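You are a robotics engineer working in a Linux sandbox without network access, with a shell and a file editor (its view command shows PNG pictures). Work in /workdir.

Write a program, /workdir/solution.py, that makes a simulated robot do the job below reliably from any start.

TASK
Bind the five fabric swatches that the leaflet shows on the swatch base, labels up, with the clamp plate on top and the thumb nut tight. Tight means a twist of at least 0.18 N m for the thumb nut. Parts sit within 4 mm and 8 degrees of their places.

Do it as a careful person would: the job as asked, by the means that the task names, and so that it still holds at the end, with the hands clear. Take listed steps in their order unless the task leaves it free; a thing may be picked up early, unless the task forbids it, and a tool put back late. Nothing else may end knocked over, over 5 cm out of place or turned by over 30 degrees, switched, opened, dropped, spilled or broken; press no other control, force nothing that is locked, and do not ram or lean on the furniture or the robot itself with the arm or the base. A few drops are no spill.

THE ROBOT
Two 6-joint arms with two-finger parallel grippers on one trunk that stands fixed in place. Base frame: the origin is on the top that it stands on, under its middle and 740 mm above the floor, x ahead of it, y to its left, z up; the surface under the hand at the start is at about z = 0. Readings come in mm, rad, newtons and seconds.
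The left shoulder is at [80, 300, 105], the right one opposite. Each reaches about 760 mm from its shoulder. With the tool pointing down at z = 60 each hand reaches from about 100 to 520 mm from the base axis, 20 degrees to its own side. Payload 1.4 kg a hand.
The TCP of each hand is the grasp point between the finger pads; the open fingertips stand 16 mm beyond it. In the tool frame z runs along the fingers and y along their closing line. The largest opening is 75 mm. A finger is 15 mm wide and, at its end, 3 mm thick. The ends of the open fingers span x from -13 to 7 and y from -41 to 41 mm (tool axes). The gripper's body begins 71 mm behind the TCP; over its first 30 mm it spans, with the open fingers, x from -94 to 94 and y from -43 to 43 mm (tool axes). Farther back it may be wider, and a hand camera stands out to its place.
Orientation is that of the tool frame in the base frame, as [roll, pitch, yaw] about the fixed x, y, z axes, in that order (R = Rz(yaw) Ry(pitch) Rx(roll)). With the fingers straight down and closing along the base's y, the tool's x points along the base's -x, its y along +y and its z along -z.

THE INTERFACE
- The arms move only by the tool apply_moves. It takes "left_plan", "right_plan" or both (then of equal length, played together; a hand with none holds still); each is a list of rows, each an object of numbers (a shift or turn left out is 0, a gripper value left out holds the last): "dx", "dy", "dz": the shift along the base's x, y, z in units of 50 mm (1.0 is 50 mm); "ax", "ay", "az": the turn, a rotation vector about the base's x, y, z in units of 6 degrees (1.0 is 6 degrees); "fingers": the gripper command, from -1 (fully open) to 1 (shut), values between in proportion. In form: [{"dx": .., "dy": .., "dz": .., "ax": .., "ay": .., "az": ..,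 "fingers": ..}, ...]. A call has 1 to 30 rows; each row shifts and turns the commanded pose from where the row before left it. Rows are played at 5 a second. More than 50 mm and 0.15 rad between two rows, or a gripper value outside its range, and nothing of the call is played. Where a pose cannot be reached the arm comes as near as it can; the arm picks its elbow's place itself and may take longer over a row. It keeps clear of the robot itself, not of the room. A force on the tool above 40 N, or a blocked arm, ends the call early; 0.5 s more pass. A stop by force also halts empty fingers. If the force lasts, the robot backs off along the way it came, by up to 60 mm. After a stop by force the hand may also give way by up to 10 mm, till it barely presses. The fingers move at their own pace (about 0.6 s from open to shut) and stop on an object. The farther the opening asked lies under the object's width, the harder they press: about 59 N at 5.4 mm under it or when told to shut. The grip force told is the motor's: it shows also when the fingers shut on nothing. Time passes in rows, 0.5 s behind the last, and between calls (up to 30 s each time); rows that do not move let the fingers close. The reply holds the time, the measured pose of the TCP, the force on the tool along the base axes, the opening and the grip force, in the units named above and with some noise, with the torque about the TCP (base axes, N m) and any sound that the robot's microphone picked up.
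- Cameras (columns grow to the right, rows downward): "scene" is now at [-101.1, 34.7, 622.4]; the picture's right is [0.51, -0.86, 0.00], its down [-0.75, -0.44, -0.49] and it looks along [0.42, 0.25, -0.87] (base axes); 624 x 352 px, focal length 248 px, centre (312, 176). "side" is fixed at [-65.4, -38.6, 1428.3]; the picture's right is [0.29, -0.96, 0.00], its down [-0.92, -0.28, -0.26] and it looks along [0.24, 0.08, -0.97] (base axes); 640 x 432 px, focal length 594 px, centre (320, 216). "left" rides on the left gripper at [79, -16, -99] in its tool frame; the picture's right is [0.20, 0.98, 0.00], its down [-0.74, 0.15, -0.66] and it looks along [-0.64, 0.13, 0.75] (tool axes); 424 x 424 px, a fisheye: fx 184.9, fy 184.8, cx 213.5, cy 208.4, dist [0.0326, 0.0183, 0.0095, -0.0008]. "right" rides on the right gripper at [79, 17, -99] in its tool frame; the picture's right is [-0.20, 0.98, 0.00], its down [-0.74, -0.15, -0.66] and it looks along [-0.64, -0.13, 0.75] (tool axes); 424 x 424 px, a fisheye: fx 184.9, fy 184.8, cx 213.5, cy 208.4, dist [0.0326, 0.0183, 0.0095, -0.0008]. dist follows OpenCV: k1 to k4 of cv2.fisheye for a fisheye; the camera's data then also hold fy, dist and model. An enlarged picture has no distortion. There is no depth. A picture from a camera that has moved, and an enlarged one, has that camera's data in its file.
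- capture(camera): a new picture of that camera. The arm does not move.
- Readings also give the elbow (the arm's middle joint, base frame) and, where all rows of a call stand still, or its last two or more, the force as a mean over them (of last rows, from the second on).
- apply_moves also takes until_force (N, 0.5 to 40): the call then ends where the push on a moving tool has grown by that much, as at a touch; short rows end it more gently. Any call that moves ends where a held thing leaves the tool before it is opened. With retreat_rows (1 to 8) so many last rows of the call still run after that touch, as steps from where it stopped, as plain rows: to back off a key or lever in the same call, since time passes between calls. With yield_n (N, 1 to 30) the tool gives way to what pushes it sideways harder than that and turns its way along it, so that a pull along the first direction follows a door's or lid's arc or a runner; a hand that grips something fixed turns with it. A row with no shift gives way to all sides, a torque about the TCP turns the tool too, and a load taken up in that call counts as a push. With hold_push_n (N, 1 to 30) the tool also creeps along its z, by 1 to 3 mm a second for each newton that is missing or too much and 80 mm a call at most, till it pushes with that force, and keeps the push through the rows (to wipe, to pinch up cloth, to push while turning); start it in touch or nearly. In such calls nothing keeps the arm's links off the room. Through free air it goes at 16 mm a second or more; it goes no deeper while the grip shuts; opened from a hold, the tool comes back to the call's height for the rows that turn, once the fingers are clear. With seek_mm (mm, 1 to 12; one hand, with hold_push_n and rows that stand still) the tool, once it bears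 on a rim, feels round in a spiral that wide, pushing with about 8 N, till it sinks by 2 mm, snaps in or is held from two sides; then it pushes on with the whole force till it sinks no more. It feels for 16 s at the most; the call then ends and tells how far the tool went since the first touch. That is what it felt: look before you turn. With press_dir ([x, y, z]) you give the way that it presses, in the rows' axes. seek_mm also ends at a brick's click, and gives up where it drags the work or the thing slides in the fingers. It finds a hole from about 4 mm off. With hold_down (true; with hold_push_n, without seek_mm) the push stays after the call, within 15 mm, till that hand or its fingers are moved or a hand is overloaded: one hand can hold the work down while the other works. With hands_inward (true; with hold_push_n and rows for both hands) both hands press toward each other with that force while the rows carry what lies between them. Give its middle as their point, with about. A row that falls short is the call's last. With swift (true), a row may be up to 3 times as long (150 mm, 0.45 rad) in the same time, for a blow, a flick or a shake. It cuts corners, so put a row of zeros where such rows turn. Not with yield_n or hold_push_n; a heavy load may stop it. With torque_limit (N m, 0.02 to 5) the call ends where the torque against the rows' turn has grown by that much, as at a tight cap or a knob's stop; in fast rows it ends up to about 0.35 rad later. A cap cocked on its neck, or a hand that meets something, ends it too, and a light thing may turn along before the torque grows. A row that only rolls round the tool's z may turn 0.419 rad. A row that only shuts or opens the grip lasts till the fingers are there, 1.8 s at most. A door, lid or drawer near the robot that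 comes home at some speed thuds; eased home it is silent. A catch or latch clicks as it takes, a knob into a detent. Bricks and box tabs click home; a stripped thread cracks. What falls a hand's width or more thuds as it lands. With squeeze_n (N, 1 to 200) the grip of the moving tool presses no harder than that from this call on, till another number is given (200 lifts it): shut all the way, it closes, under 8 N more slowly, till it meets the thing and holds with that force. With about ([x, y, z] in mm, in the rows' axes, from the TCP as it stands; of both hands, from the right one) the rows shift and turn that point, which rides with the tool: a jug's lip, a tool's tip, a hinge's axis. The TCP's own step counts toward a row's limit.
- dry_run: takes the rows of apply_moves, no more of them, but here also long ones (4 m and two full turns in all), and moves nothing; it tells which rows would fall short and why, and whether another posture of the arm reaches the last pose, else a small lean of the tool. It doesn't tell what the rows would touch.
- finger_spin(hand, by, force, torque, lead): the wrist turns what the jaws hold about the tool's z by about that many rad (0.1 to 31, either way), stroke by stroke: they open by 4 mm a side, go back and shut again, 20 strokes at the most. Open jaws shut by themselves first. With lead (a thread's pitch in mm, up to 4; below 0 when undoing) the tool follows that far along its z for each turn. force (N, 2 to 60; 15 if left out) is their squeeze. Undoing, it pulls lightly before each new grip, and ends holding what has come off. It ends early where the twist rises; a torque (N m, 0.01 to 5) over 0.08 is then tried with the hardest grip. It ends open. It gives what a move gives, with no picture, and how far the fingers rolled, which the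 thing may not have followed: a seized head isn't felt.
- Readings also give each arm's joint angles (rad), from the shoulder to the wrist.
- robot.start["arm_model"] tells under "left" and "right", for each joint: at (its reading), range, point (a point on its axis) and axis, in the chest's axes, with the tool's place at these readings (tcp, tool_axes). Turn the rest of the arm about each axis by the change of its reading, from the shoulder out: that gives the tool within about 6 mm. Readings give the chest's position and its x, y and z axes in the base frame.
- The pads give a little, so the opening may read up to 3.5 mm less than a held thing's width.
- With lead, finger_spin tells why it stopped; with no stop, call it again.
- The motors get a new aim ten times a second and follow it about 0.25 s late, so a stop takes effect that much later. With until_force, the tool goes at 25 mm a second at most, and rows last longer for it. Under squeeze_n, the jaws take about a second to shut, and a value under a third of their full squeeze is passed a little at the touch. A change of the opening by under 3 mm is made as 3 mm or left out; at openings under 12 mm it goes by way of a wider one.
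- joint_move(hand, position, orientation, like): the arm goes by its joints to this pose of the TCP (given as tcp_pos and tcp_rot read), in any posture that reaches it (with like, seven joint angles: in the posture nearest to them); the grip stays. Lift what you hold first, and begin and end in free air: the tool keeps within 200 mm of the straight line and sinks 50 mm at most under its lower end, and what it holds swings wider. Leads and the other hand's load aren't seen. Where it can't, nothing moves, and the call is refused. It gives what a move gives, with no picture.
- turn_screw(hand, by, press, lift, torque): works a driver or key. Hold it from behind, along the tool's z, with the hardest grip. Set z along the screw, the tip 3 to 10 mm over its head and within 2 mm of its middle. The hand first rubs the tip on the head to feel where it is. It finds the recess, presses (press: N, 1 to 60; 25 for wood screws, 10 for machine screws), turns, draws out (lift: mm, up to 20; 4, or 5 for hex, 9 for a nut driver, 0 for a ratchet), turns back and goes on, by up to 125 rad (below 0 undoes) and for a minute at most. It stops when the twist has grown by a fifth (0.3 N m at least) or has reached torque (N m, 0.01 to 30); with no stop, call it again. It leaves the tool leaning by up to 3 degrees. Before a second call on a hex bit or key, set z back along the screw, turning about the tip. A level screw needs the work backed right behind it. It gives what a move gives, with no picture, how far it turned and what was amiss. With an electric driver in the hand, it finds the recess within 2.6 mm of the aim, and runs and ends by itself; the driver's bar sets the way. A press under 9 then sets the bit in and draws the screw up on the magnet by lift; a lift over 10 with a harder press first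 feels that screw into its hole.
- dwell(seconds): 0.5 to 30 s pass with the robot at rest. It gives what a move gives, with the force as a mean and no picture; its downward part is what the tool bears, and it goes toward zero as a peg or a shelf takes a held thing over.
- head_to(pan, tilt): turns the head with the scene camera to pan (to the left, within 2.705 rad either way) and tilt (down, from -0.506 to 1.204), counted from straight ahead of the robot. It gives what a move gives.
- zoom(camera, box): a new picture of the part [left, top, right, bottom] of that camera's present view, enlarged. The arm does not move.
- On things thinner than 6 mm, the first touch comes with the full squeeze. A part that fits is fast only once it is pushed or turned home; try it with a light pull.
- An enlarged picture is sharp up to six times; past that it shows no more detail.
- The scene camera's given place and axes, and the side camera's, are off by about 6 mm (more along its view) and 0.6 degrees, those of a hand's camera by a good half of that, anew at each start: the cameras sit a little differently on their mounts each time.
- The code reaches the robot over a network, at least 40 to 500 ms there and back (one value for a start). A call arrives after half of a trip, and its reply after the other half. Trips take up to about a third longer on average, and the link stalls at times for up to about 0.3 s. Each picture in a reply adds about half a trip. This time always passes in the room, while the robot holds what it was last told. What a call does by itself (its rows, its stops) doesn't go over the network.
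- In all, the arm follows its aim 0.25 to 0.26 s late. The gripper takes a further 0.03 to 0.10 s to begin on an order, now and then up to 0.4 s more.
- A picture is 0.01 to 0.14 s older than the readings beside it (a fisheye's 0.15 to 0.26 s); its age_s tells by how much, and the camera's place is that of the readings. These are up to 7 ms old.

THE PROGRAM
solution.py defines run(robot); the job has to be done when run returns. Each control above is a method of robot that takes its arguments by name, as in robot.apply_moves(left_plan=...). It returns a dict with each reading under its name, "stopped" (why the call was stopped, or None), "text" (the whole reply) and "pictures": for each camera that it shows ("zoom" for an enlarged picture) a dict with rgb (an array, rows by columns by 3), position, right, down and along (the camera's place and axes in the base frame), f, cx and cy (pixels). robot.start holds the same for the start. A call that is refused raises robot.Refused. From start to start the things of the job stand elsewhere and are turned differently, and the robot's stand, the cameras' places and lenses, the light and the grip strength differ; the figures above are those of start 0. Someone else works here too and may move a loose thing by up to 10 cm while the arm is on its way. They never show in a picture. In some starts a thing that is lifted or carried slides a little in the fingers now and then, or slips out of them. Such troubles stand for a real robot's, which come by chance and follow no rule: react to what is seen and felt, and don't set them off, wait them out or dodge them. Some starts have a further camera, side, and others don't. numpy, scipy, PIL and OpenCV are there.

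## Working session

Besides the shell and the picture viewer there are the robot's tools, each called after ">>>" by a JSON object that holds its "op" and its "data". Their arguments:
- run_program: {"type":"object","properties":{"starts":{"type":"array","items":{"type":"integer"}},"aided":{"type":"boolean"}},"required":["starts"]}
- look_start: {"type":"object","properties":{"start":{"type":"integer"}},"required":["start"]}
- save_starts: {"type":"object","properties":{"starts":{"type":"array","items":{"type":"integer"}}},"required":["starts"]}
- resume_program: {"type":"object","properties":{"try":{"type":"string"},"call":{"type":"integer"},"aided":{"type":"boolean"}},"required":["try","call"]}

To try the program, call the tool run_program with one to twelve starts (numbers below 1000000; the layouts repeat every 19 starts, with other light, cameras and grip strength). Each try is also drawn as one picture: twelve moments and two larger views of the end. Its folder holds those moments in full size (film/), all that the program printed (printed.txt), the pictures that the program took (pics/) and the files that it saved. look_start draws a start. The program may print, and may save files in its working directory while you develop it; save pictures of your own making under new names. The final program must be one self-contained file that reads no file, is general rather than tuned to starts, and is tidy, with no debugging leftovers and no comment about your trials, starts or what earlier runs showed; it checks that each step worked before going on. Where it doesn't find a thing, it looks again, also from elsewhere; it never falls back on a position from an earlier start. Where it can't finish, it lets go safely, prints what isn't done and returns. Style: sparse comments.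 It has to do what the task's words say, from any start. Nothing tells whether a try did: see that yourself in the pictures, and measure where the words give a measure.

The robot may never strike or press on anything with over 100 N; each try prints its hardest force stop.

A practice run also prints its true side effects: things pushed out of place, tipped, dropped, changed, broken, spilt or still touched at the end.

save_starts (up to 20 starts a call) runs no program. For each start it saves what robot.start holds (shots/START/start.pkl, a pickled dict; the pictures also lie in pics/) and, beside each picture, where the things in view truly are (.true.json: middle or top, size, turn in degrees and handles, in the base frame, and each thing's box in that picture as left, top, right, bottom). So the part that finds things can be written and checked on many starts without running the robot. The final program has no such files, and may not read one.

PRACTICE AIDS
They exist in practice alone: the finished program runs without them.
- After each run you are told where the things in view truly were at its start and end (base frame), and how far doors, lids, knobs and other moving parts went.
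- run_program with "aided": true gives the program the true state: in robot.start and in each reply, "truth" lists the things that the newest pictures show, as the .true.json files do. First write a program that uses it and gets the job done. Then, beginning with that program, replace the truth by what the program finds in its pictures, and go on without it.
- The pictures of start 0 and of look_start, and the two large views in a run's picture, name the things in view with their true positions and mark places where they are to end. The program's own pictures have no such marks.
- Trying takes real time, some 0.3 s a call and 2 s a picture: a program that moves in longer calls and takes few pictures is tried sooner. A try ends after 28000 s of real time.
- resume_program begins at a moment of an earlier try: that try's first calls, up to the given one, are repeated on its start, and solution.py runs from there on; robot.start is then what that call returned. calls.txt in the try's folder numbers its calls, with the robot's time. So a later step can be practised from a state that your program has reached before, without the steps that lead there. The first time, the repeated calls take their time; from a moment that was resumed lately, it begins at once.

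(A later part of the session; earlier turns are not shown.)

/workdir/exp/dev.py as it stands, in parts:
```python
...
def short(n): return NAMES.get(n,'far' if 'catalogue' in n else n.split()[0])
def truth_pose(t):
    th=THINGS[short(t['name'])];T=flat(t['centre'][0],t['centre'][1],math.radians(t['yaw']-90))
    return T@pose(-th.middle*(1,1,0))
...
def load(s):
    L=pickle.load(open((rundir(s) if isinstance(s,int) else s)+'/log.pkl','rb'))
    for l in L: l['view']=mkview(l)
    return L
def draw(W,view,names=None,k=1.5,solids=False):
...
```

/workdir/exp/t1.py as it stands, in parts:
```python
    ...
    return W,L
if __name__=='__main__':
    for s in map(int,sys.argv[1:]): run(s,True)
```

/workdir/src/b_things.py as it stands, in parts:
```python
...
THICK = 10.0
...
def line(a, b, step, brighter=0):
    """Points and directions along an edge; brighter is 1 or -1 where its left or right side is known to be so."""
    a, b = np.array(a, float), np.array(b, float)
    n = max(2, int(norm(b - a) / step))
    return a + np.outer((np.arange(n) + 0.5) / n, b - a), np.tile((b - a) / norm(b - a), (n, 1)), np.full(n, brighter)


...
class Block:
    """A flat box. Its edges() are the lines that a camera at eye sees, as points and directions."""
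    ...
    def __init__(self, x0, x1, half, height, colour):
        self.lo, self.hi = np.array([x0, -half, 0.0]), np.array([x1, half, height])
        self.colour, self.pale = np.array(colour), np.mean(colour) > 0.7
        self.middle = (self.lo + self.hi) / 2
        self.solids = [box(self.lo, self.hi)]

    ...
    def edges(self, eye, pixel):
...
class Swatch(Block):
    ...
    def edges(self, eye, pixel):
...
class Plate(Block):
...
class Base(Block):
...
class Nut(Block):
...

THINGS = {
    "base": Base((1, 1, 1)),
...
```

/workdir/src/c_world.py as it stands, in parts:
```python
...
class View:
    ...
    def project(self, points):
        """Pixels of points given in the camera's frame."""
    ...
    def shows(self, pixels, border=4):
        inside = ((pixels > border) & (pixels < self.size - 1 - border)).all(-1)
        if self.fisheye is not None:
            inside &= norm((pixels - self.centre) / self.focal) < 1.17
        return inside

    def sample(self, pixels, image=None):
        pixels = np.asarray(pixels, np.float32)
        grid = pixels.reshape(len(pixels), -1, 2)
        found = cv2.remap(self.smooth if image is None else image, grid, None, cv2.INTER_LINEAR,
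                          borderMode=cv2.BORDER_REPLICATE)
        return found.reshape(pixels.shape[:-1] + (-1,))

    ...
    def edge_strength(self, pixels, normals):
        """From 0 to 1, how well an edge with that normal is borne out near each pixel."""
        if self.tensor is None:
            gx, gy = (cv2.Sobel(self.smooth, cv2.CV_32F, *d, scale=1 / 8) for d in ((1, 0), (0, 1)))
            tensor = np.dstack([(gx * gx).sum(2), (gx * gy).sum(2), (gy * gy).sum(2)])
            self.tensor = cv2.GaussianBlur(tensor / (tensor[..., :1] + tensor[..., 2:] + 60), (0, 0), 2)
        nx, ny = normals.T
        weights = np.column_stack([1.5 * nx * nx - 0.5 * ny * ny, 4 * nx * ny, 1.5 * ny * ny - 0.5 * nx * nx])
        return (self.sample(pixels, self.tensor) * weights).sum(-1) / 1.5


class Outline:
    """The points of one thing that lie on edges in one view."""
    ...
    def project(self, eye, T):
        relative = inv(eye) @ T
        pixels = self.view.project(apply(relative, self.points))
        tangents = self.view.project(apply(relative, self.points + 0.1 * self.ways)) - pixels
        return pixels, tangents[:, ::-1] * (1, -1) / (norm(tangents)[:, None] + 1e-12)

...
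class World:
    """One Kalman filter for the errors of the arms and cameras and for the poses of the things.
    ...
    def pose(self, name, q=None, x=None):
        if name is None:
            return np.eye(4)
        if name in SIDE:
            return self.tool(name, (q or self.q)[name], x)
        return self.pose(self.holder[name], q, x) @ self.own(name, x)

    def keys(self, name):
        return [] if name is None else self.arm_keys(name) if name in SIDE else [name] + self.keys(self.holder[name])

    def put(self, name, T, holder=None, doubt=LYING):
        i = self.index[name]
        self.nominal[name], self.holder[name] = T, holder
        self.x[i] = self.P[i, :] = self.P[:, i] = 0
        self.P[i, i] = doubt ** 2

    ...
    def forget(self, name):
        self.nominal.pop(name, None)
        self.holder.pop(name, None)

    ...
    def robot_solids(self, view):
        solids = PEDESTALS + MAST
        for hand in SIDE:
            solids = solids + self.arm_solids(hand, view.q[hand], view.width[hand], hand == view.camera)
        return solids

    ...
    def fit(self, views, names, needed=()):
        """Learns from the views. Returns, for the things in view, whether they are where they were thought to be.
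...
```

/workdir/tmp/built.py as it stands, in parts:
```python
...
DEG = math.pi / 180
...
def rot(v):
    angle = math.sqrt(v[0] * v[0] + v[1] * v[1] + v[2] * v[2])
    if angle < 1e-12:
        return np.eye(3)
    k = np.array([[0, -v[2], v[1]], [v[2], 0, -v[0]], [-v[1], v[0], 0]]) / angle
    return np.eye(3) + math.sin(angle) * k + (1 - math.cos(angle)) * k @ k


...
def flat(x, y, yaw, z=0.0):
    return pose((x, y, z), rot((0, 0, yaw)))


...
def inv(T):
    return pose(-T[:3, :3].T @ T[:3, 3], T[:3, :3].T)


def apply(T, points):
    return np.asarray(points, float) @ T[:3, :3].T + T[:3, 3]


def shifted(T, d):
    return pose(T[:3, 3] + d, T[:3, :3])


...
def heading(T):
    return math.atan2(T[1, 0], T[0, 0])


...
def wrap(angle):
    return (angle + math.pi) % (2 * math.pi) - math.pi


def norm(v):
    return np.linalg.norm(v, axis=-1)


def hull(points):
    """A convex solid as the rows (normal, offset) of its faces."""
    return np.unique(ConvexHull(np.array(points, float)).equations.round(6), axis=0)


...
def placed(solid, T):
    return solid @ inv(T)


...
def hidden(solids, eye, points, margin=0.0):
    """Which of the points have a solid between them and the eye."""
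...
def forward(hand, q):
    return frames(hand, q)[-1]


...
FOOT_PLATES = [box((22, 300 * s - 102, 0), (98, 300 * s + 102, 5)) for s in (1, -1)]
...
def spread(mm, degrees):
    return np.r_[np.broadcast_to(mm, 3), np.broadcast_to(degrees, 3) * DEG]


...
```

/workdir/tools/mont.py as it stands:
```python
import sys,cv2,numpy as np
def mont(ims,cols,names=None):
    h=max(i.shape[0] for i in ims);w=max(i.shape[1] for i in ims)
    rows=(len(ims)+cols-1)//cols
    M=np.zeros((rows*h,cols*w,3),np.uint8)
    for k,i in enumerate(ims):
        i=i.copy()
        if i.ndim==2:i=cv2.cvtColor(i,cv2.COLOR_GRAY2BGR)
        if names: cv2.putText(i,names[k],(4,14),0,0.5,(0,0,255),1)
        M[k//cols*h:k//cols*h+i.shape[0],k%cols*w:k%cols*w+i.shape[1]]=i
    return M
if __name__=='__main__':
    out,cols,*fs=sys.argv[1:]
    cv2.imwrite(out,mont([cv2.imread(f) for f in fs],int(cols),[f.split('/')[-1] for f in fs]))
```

View /workdir/tmp/a.png

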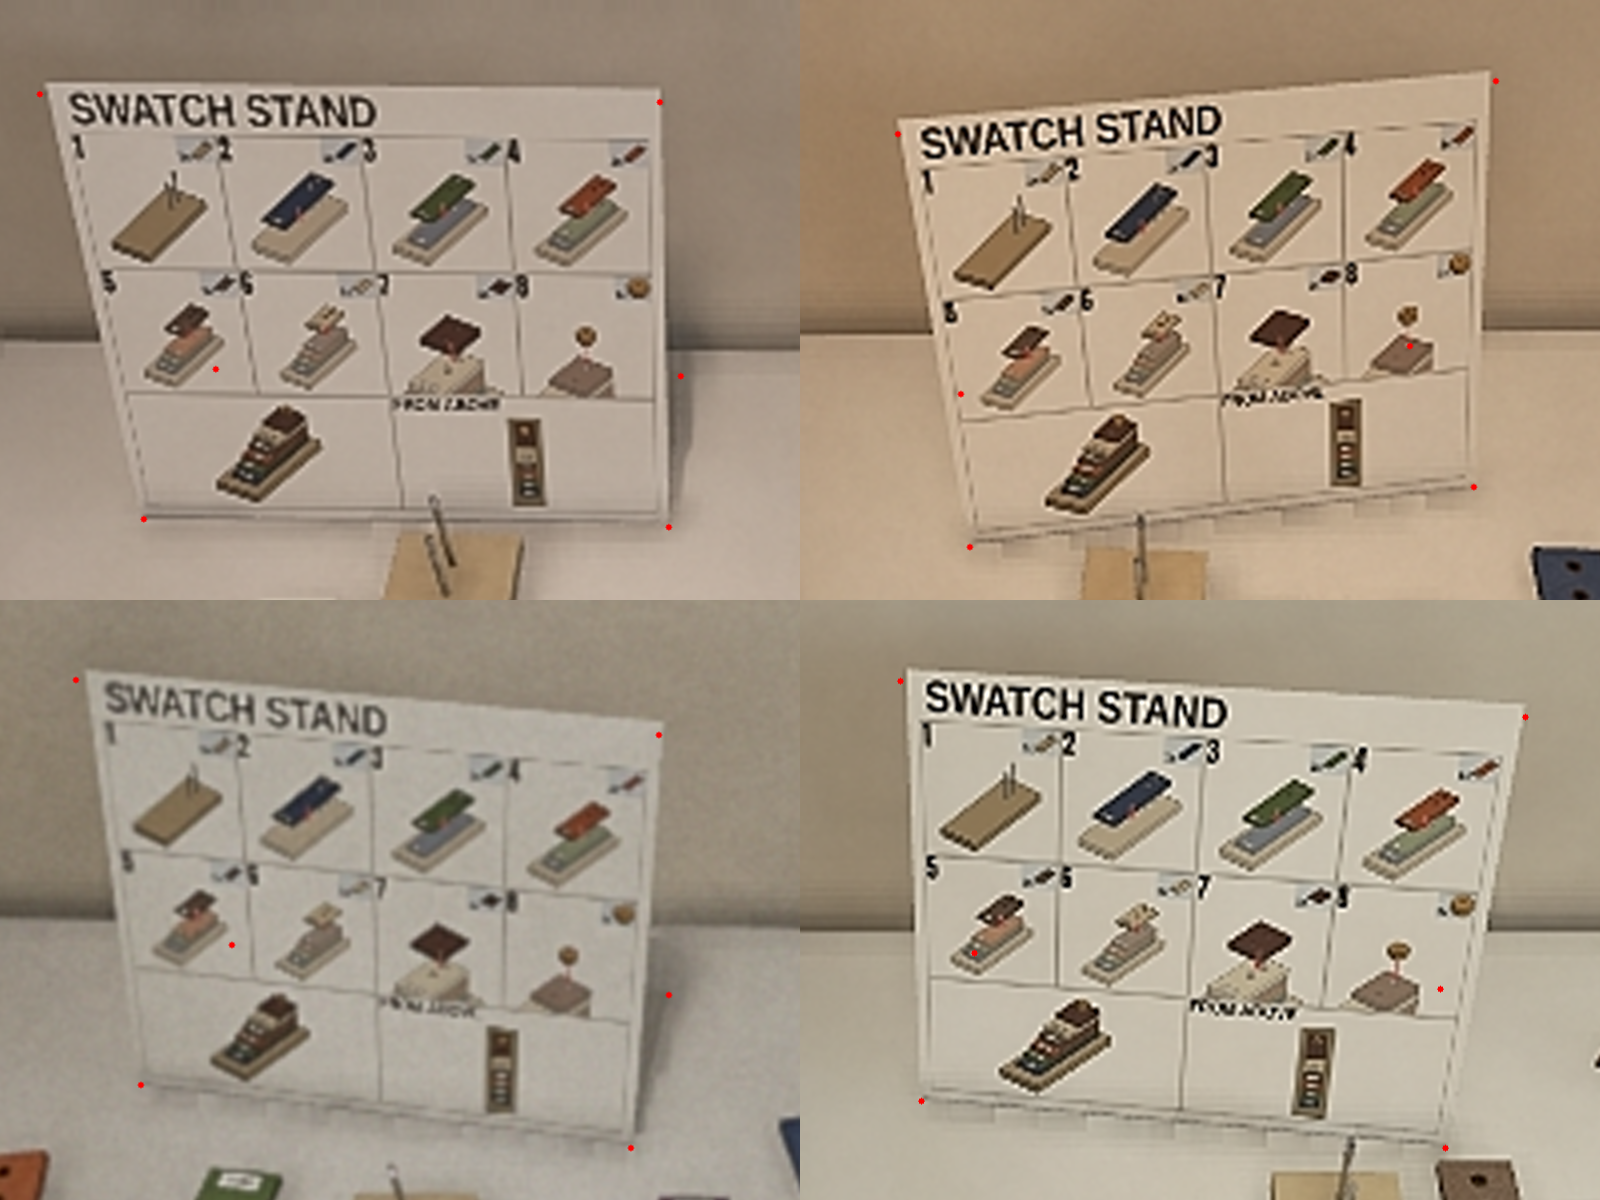

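```bash
cd /workdir; python3 - <<'E'
import re
p='src/b_things.py';s=open(p).read()
s=s.replace("self.colour, self.pale = np.array(colour), np.mean(colour) > 0.7","self.colour, self.pale = np.array(colour), colour[0] > -0.25")
i=s.index('THINGS = {')
s=s[:i]+'''# Colours are relative to the table's: brightness, red over green and blue over green, as logarithms.
THINGS = {
    "pink book": Block(-105, 105, 74, 18, (-0.32, 0.36, 0.02)),
    "brown book": Block(-105, 105, 74, 18, (-0.98, 0.26, -0.19)),
    "base": Base((-0.18, 0.08, -0.19)),
    "blue": Swatch(210, (-0.86, -0.14, 0.29)),
    "green": Swatch(185, (-0.73, -0.14, -0.42)),
    "orange": Swatch(160, (-0.71, 0.53, -0.43)),
    "purple": Swatch(160, (-0.74, 0.37, 0.33)),
    "brown": Swatch(135, (-0.65, 0.17, -0.14)),
    "cream": Swatch(110, (-0.07, 0.04, -0.11)),
    "grey": Swatch(110, (-0.47, -0.01, 0.05)),
    "plate": Plate((-0.96, 0.32, -0.22)),
    "nut": Nut((-0.72, 0.24, -0.54)),
}
LEAFLET_FACE = np.array([(0, -210, 0), (0, 210, 0), (148, 210, 265), (148, -210, 265)], float)
LEAFLET = np.vstack([LEAFLET_FACE, [(195, -210, 0), (195, 210, 0)]])
'''
open(p,'w').write(s)
E
cat > src/d_find.py <<'E'


# ---------------------------------------------------------------- finding things

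CELL = 3.0
GRID = np.stack(np.meshgrid(np.arange(-60, 740, CELL), np.arange(-800, 900, CELL), [THICK], indexing="ij"), -1)[:, :, 0]


def find_leaflet(world, view):
    """The pose of the leaflet's foot, from the outline of its sheet."""
    points, ways, _ = (np.concatenate(part) for part in zip(*(
        line(a, b, 20) for a, b in zip(LEAFLET_FACE, np.roll(LEAFLET_FACE, -1, 0)))))
    back, best = inv(world.eye(view)), (0.3, None)
    places = np.stack(np.meshgrid(np.arange(380, 720, 5.0), np.arange(-400, 500, 5.0), [0.0]), -1).reshape(-1, 1, 3)
    for yaw in np.arange(-24, 25, 1.5) * DEG:
        turn = flat(0, 0, yaw)
        pixels, ahead = (view.project(apply(back, places + apply(turn, p))) for p in (points, points + ways))
        tangents = (ahead - pixels) / norm(ahead - pixels)[..., None]
        merit = (view.edge_strength(pixels, tangents[..., ::-1] * (1, -1)) * view.shows(pixels)).mean(1)
        if merit.max() > best[0]:
            best = merit.max(), shifted(turn, places[merit.argmax(), 0])
    return best[1]


def stencil(thing, yaw):
    """A filter that weighs a thing's top against a band round it."""
    half = (thing.hi - thing.lo)[:2] / 2
    n = int((norm(half) + 14) / CELL)
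    cells = np.stack(np.meshgrid(*[np.arange(-n, n + 1) * CELL] * 2, indexing="ij"), -1) @ rot((0, 0, yaw))[:2, :2]
    beyond = (abs(cells) - half).max(-1) if thing.periods else norm(cells) - half[0]
    inside, band = beyond < -1, (beyond > 3) & (beyond < 12)
    return (inside / inside.sum() - band / band.sum()).astype(np.float32)


class TopView:
    """The table's colours as seen from above, gathered from views that share one eye."""

    def __init__(self, world, views):
        self.world, self.views = world, views
        self.eye = world.eye(views[0])[:3, 3]
        rgb, self.seen = np.zeros(GRID.shape, np.float32), np.zeros(GRID.shape[:2], bool)
        for view in views:
            pixels = view.project(apply(inv(world.eye(view)), GRID))
            seen = view.shows(pixels, 1) & (norm(GRID - self.eye) < 2.6 * view.focal[0])
            rgb[seen] = view.sample(pixels)[seen]
            self.seen |= seen
        self.cover(world.robot_solids(views[0]) + FOOT_PLATES, 2)
        if world.leaflet is not None:
            self.cover([hull(apply(world.leaflet, LEAFLET))], 2)
        colours = np.log(rgb + 8) @ np.array([[1 / 3, 1, 0], [1 / 3, -1, -1], [1 / 3, 0, 1]], np.float32)
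        table = colours[self.seen & (abs(GRID[..., 0] - 330) < 280) & (abs(GRID[..., 1]) < 520)]
        if len(table) < 500:
            self.seen[:] = False
            table = colours[0]
        self.colours = colours - np.median(table[table[:, 0] >= np.percentile(table[:, 0], 45)], 0)

    def cover(self, solids, margin):
        coarse = GRID[::2, ::2]
        behind = np.zeros(coarse.shape[:2], np.uint8)
        behind[self.seen[::2, ::2]] = hidden(solids, self.eye, coarse[self.seen[::2, ::2]], margin)
        self.seen &= behind.repeat(2, 0).repeat(2, 1)[:len(GRID), :GRID.shape[1]] == 0

    def likeness(self, thing):
        """From -0.5 to 0.5, how much more each cell looks like the thing than like the table or anything else."""
        def closeness(colour, chroma):
            off = self.colours - np.float32(colour)
            off[..., 0] /= np.where(off[..., 0] < 0, 0.4, 0.2)
            off[..., 1:] /= chroma
            return np.exp(-0.5 * (off ** 2).sum(-1))

        own = closeness(thing.colour, 0.04 + 0.16 * norm(thing.colour[1:]))
        return np.where(self.seen, own / (own + closeness((0, 0, 0), 0.04) + 0.03) - 0.5, 0).astype(np.float32)

    def candidates(self, thing, count=3):
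        likeness = self.likeness(thing)
        rows, columns = np.nonzero(cv2.blur(likeness, (5, 5)) > 0.15)
        if not len(rows):
            return
        part = np.s_[max(rows.min() - 40, 0):rows.max() + 40, max(columns.min() - 40, 0):columns.max() + 40]
        yaws = np.arange(0, 180, 4) * DEG if thing.periods else [0.0]
        merits = np.stack([cv2.filter2D(likeness[part], -1, stencil(thing, yaw), borderType=cv2.BORDER_CONSTANT)
                           for yaw in yaws], -1)
        for _ in range(count):
            i, j, k = np.unravel_index(merits.argmax(), merits.shape)
            if merits[i, j, k] < 0.3:
                return
            spot = GRID[part][i, j]
            yield spot, yaws[k], merits[i, j, k]
            merits[norm(GRID[part] - spot) < 30] = 0

    def detail(self, thing, T):
        """How well the holes, label or posts show with the thing lying at T."""
        total = 0
        for view in self.views:
            eye = self.world.eye(view)
            local = apply(inv(T), eye[:3, 3])
            outline = Outline(view, None, thing.edges(local, 0.6)[len(Block.edges(thing, local, 0.6)):])
            pixels, normals = outline.project(eye, T)
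            total += (view.edge_strength(pixels, normals) * view.shows(pixels)).sum()
        return total

    def find(self, names):
        """Looks for the named things and puts those that their edges bear out into the world. Returns the rest."""
        world = self.world
        for name in names:
            world.forget(name)
        self.cover([solid for name in world.holder for solid in world.solids(name)], 1)
        for name in [name for name in THINGS if name in names]:
            thing = THINGS[name]
            for spot, yaw, merit in self.candidates(thing):
                spot = spot + (self.eye - spot) * (thing.hi[2] - THICK) / (self.eye[2] - THICK)
                poses = [flat(*spot[:2], yaw + k * math.pi) @ pose(-thing.middle * (1, 1, 0))
                         for k in range(1 + (thing.periods == 1))]
                if len(poses) > 1:
                    poses.sort(key=lambda T: -self.detail(thing, T))
                world.put(name, poses[0])
                if world.fit(self.views, [name], [name]).get(name):
                    self.cover(world.solids(name), 1)
                    break
                world.forget(name)
        return [name for name in names if name not in world.holder]
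E
python3 - <<'E'
p='/workdir/src/c_world.py';s=open(p).read()
s=s.replace('''        nx, ny = normals.T
        weights = np.column_stack([1.5 * nx * nx - 0.5 * ny * ny, 4 * nx * ny, 1.5 * ny * ny - 0.5 * nx * nx])
''','''        nx, ny = normals[..., 0], normals[..., 1]
        weights = np.stack([1.5 * nx * nx - 0.5 * ny * ny, 4 * nx * ny, 1.5 * ny * ny - 0.5 * nx * nx], -1)
''')
s=s.replace('''    def keys(self, name):''','''    def solids(self, name):
        return [placed(solid, self.pose(name)) for solid in THINGS[name].solids]

    def keys(self, name):''')
open(p,'w').write(s)
E
cat > exp/t10.py <<'E'
from dev import *
def err(W,n,t):
    A=W.pose(n);B=truth_pose(t);th=THINGS[n];d=norm((apply(A,th.middle)-apply(B,th.middle))[:2]);a=wrap(heading(A)-heading(B))
    if th.periods==2: a=wrap(2*a)/2
    if th.periods==0: a=0
    return d,a/DEG
if __name__=='__main__':
  for s in eval(sys.argv[1]):
    L=load(s);W=World();W.q=L[0]['view'].q
    T={t['name']:t for l in L[::-1] for t in l['truth']}
    for l in L: T.update({t['name']:t for t in l['truth']})
    t0=time.time();W.leaflet=find_leaflet(W,[l['view'] for l in L if l['tag']=='whole'][0]);t1=time.time()
    t=T['leaflet'];P=flat(*t['centre'][:2],math.radians(t['yaw']+90))@pose((-96,0,0));D=inv(P)@W.leaflet
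    tiles=[l['view'] for l in L if l['tag']=='tile'];tv=TopView(W,tiles);t2=time.time();miss=tv.find(list(THINGS));t3=time.time()
    E={short(n):err(W,short(n),t) for n,t in T.items() if short(n) in W.holder}
    print(s,'leaf',D[:2,3],'%.1f'%(heading(D)/DEG),'t %.1f %.1f %.1f'%(t1-t0,t2-t1,t3-t2),'miss',miss,'max %.1f'%max(e[0] for e in E.values()),{n:np.round(e,1) for n,e in E.items() if e[0]>14 or abs(e[1])>3})
E
cd exp; OMP_NUM_THREADS=1 python3 t10.py 'range(19,38,2)' & OMP_NUM_THREADS=1 python3 t10.py 'range(20,38,2)'; wait
```

```text
20 leaf [  6.29 -17.57] -0.5 t 4.8 0.3 3.5 miss [] max 24.0 {'base': array([17.1, -0.4]), 'blue': array([14.5, -0.7]), 'green': array([18. , -0.9]), 'orange': array([20.3, -0.4]), 'brown': array([16.2, -1.1]), 'cream': array([19. , -0.4]), 'plate': array([14.2, -1.1]), 'grey': array([ 22. , 179.4]), 'pink book': array([15.5, -0.8]), 'brown book': array([24. , -0.7]), 'purple': array([15.2, -0.8])}
22 leaf [-5.11  1.47] 0.5 t 5.0 0.3 3.4 miss [] max 7.9 {}
24 leaf [19.89  1.11] 1.5 t 4.8 0.3 4.2 miss ['grey'] max 1105.4 {'brown book': array([1105.4,   -7.1])}
26 leaf [16.79 11.62] -0.5 t 5.2 0.3 3.8 miss [] max 39.8 {'pink book': array([ 39.8, -89.6])}
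28 leaf [13.76 -3.05] 1.0 t 5.5 0.2 4.0 miss [] max 646.8 {'base': array([  3. , 179.6]), 'nut': array([646.8,   0. ]), 'pink book': array([40.8, 90. ])}
30 leaf [26.75 -1.25] -0.0 t 5.3 0.3 3.8 miss ['pink book'] max 18.9 {'blue': array([  3.6, 179.7]), 'grey': array([15.2, -0.8]), 'brown book': array([18.9, -0.8])}
32 leaf [11.94 -2.53] -2.5 t 5.2 0.3 3.7 miss [] max 17.4 {'brown book': array([17.4, -0.7])}
34 leaf [ 21. -19.] 0.0 t 5.3 0.3 4.6 miss ['cream'] max 1126.0 {'base': array([19.7, -1.6]), 'blue': array([16.7, -1.3]), 'green': array([20.5, -1.1]), 'orange': array([26.4, -0.9]), 'brown': array([15.1, -1.5]), 'plate': array([20.5, -0.8]), 'nut': array([931.1,   0. ]), 'grey': array([23.9, -1. ]), 'pink book': array([16.2, -1.3]), 'brown book': array([1126. ,   -8.3]), 'purple': array([15.9, -1.3])}
36 leaf [  5.3  -10.17] 0.5 t 5.0 0.2 3.4 miss [] max 259.1 {'blue': array([  3.8, 179.7]), 'nut': array([259.1,   0. ]), 'pink book': array([43.6, 89.5])}
19 leaf [ 6. -2.] 0.0 t 4.9 0.2 3.9 miss ['grey'] max 1113.7 {'orange': array([  1. , 178.7]), 'nut': array([1007.8,    0. ]), 'brown book': array([1113.7,   -7.6])}
21 leaf [ -6.16 -12.17] 1.5 t 4.9 0.2 3.6 miss [] max 10.5 {'grey': array([   9.5, -180. ])}
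23 leaf [-8.86 -5.5 ] 1.5 t 5.0 0.3 4.0 miss [] max 1123.0 {'base': array([15.5,  1. ]), 'blue': array([14.6,  0.8]), 'green': array([18.9,  0.4]), 'orange': array([21. ,  0.8]), 'brown': array([16.5,  0.8]), 'cream': array([19.5, -0. ]), 'nut': array([16.1,  0. ]), 'grey': array([475.1, -88.1]), 'brown book': array([1123. ,   -3.3]), 'purple': array([14.7,  0.7])}
25 leaf [-7.   0.8] 0.5 t 5.2 0.3 4.3 miss ['grey'] max 1107.3 {'orange': array([  11. , -171.6]), 'brown book': array([1107.3,   -7. ])}
27 leaf [5.13 5.17] 1.0 t 5.6 0.2 4.3 miss ['grey'] max 1103.5 {'cream': array([  12.6, -178.4]), 'brown book': array([1103.5,   -5.8])}
29 leaf [-7.66 -5.78] 0.5 t 5.1 0.3 3.6 miss [] max 8.8 {'orange': array([  6.1, 179.5]), 'grey': array([  6.6, 179.7])}
31 leaf [15.87 -6.6 ] 0.5 t 5.2 0.3 3.8 miss [] max 16.6 {'base': array([14.1, -0.2]), 'orange': array([15.2,  0.1]), 'cream': array([14.7,  0.2]), 'grey': array([15.3, -0.3]), 'brown book': array([16.6, -0.2])}
33 leaf [-0.44 -5.96] 1.5 t 5.3 0.3 3.8 miss [] max 12.3 {}
35 leaf [8.23 6.6 ] 0.0 t 5.2 0.2 3.6 miss ['blue'] max 38.5 {'pink book': array([ 38.5, -89.8])}
37 leaf [-16.28  -6.09] 1.0 t 5.2 0.3 4.3 miss [] max 1116.7 {'base': array([14.9,  0.9]), 'blue': array([  13.8, -179.3]), 'green': array([18. ,  0.4]), 'orange': array([  19.3, -180. ]), 'brown': array([14.9,  0. ]), 'cream': array([19.2,  0.7]), 'plate': array([15.1,  0.9]), 'grey': array([404.3, -88.1]), 'brown book': array([1116.7,   -6.6])}
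```

```bash
cd /workdir/exp; cat > t11.py <<'E'
from dev import *
ims=[]
for s,names in eval(sys.argv[1]):
    L=load(s);W=World();W.q=L[0]['view'].q
    T={t['name']:t for l in L for t in l['truth']};t=T['leaflet']
    W.leaflet=flat(*t['centre'][:2],math.radians(t['yaw']+90))@pose((-96,0,0))
    tv=TopView(W,[l['view'] for l in L if l['tag']=='tile'])
    c=tv.colours@np.linalg.inv(np.array([[1 / 3, 1, 0], [1 / 3, -1, -1], [1 / 3, 0, 1]]))
    row=[(np.clip(np.exp(c)*200,0,255)*tv.seen[...,None]).astype(np.uint8)[::-1,::-1,::-1]]
    for n in names: row.append(cv2.cvtColor(((tv.likeness(THINGS[n])+.5)*255).astype(np.uint8)[::-1,::-1],cv2.COLOR_GRAY2BGR))
    ims.append(np.hstack(row))
cv2.imwrite('/workdir/tmp/a.png',np.vstack(ims))
E
OMP_NUM_THREADS=1 python3 t11.py "[(24,('grey','brown book')),(28,('nut','pink book')),(34,('cream','nut')),(35,('blue','pink book'))]"
```

```text
(no output)
```

View /workdir/tmp/a.png

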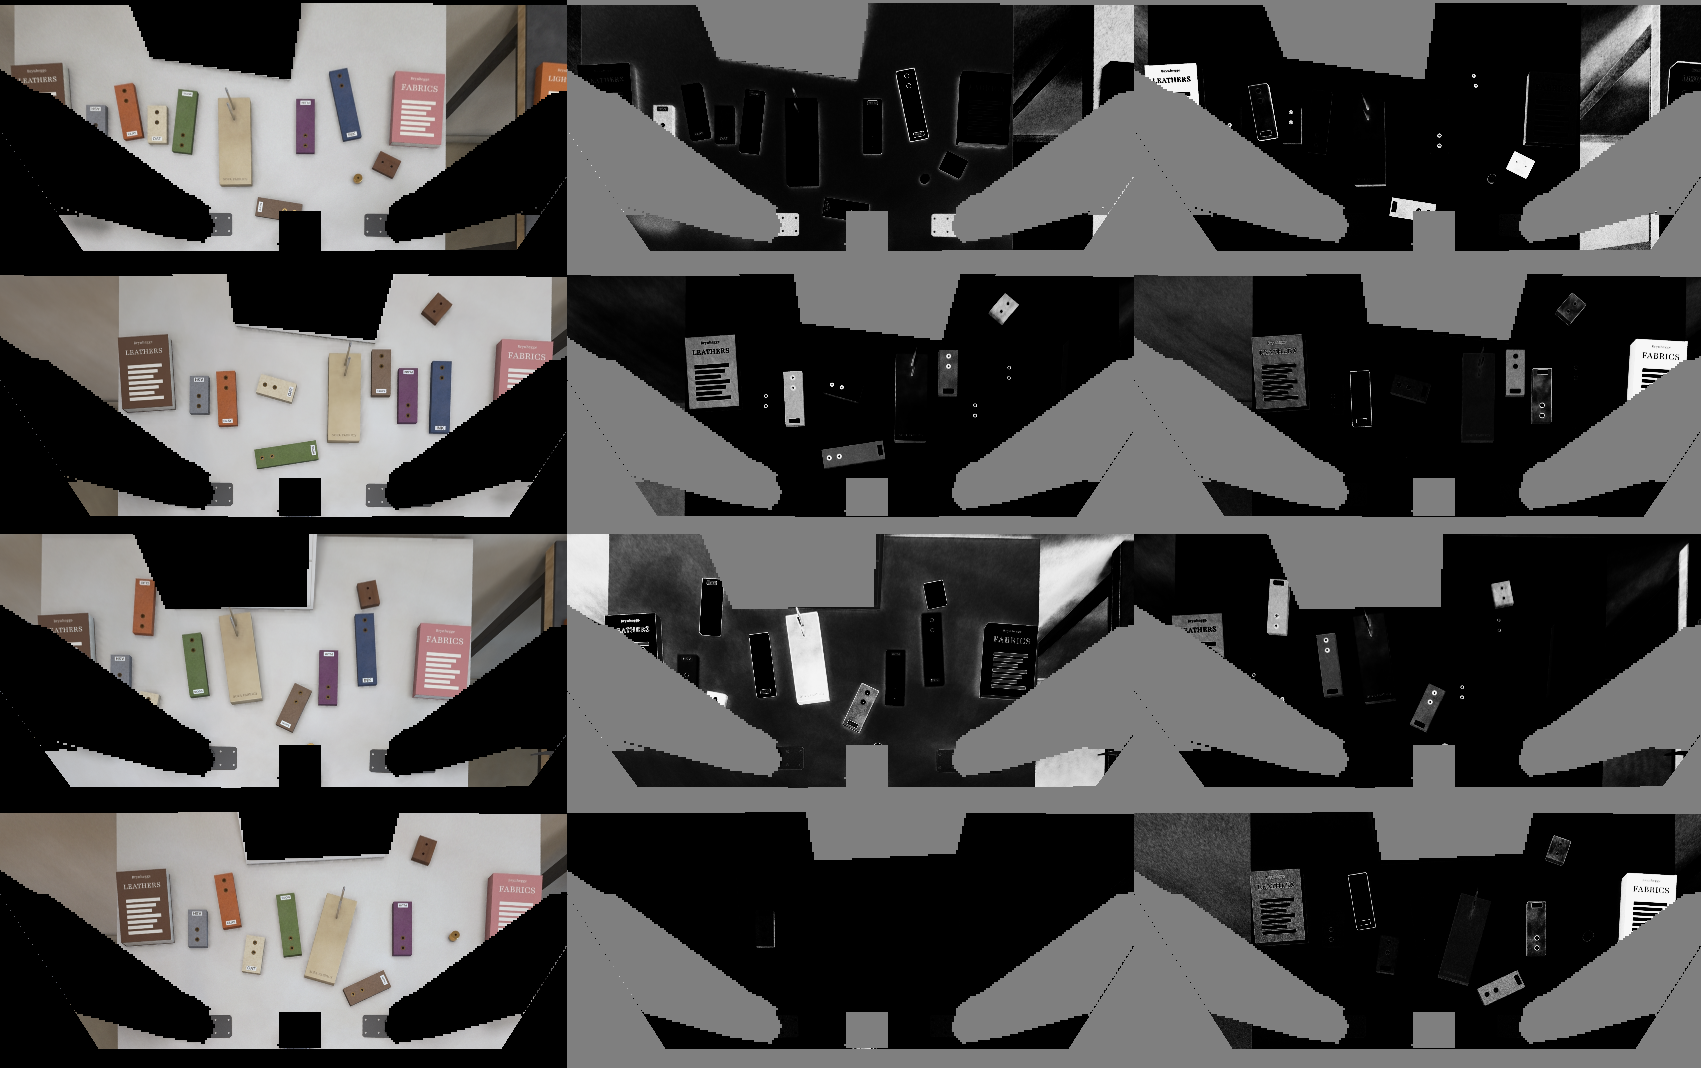

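```bash
cd /workdir/exp; cat > t12.py <<'E'
from dev import *
L=load(19);W=World();W.q=L[0]['view'].q
T={t['name']:t for l in L for t in l['truth']}
for n,t in T.items():
    if short(n) in THINGS: W.put(short(n),truth_pose(t),None,spread((1,1,.02),(.02,.02,.5)))
ims=[];names=[]
for l in L:
    if l['tag'][0]=='v':
        W.fit([l['view']],THINGS);ims.append(draw(W,l['view'],k=1,solids=True));names.append(l['tag']+l['cam']);print(l['tag'],l['cam'],l['view'].q[l['cam']],forward(l['cam'],l['view'].q[l['cam']])[:3,3])
cv2.imwrite('/workdir/tmp/a.png',mont(ims,4,names))
E
OMP_NUM_THREADS=1 python3 t12.py; ls ../shots | head -30; ls ../runs/007_start19 ../runs/007_start19/film
```

```text
v0 left [-0.01  0.15  1.53  1.41  1.57 -0.  ] [336.88 301.88 155.55]
v0 right [0.   0.16 1.53 1.41 1.56 0.01] [ 338.02 -297.62  155.39]
v1 left [0.75 0.2  1.46 1.5  1.57 0.59] [249.25  89.08 162.67]
v1 right [0.72 0.19 1.47 1.51 1.57 0.57] [ 252.23 -101.2   161.95]
v2 left [ 0.29  0.37  1.33  1.24  1.56 -0.88] [439.26 218.66 138.32]
v2 right [ 0.3   0.35  1.34  1.25  1.56 -0.88] [ 435.48 -217.97  140.77]
v3 left [-0.51 -0.01  1.68  1.46  1.57 -1.01] [258.97 452.1  163.04]
v3 right [-0.49 -0.01  1.68  1.45  1.56 -0.99] [ 261.35 -447.24  162.09]
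v4 left [-1.4  -0.    1.68  1.46  1.57 -0.02] [ 97.93 523.07 162.46]
v4 right [-1.4   0.    1.68  1.46  1.56 -0.02] [  97.91 -523.8   159.99]
0
1
10
11
12
13
14
15
16
17
18
2
3
4
5
6
7
8
9
../runs/007_start19:
calls.txt
film
film.png
log.pkl
pics
printed.txt
solution.py

../runs/007_start19/film:
00_0s.png
01_0s.png
02_5s.png
03_5s.png
04_5s.png
05_12s.png
06_12s.png
07_17s.png
08_17s.png
09_17s.png
10_18s.png
11_18s.png
```

View /workdir/tmp/a.png

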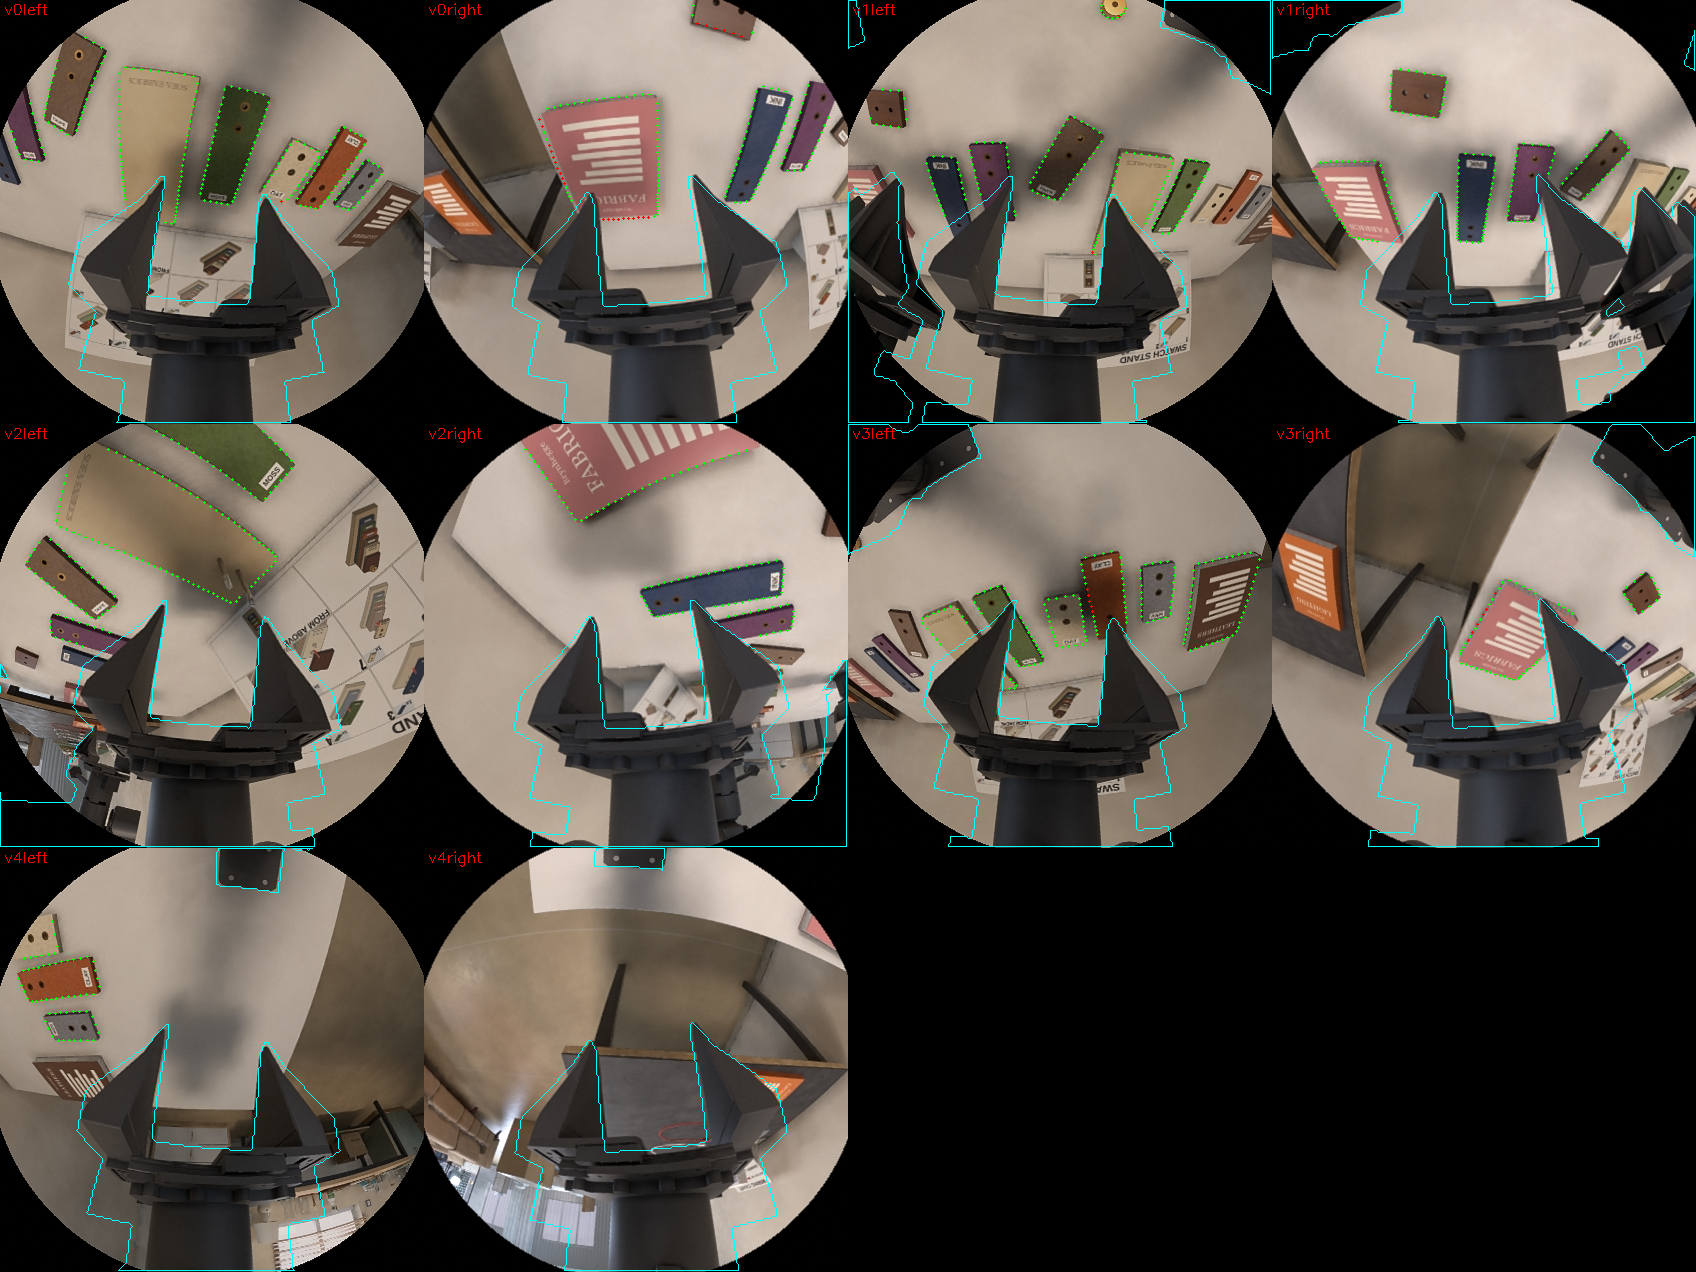

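```bash
cd /workdir; python3 -c "
import cv2,numpy as np
a=cv2.imread('runs/007_start19/film/11_18s.png');print(a.shape)
b=cv2.imread('start0/pics/000_side.png');print(b.shape)
H=700
f=lambda i:cv2.resize(i,None,fx=H/i.shape[0],fy=H/i.shape[0],interpolation=cv2.INTER_CUBIC)
cv2.imwrite('tmp/a.png',np.hstack([f(a),f(b)]))"
```

```text
(400, 640, 3)
(432, 640, 3)
```

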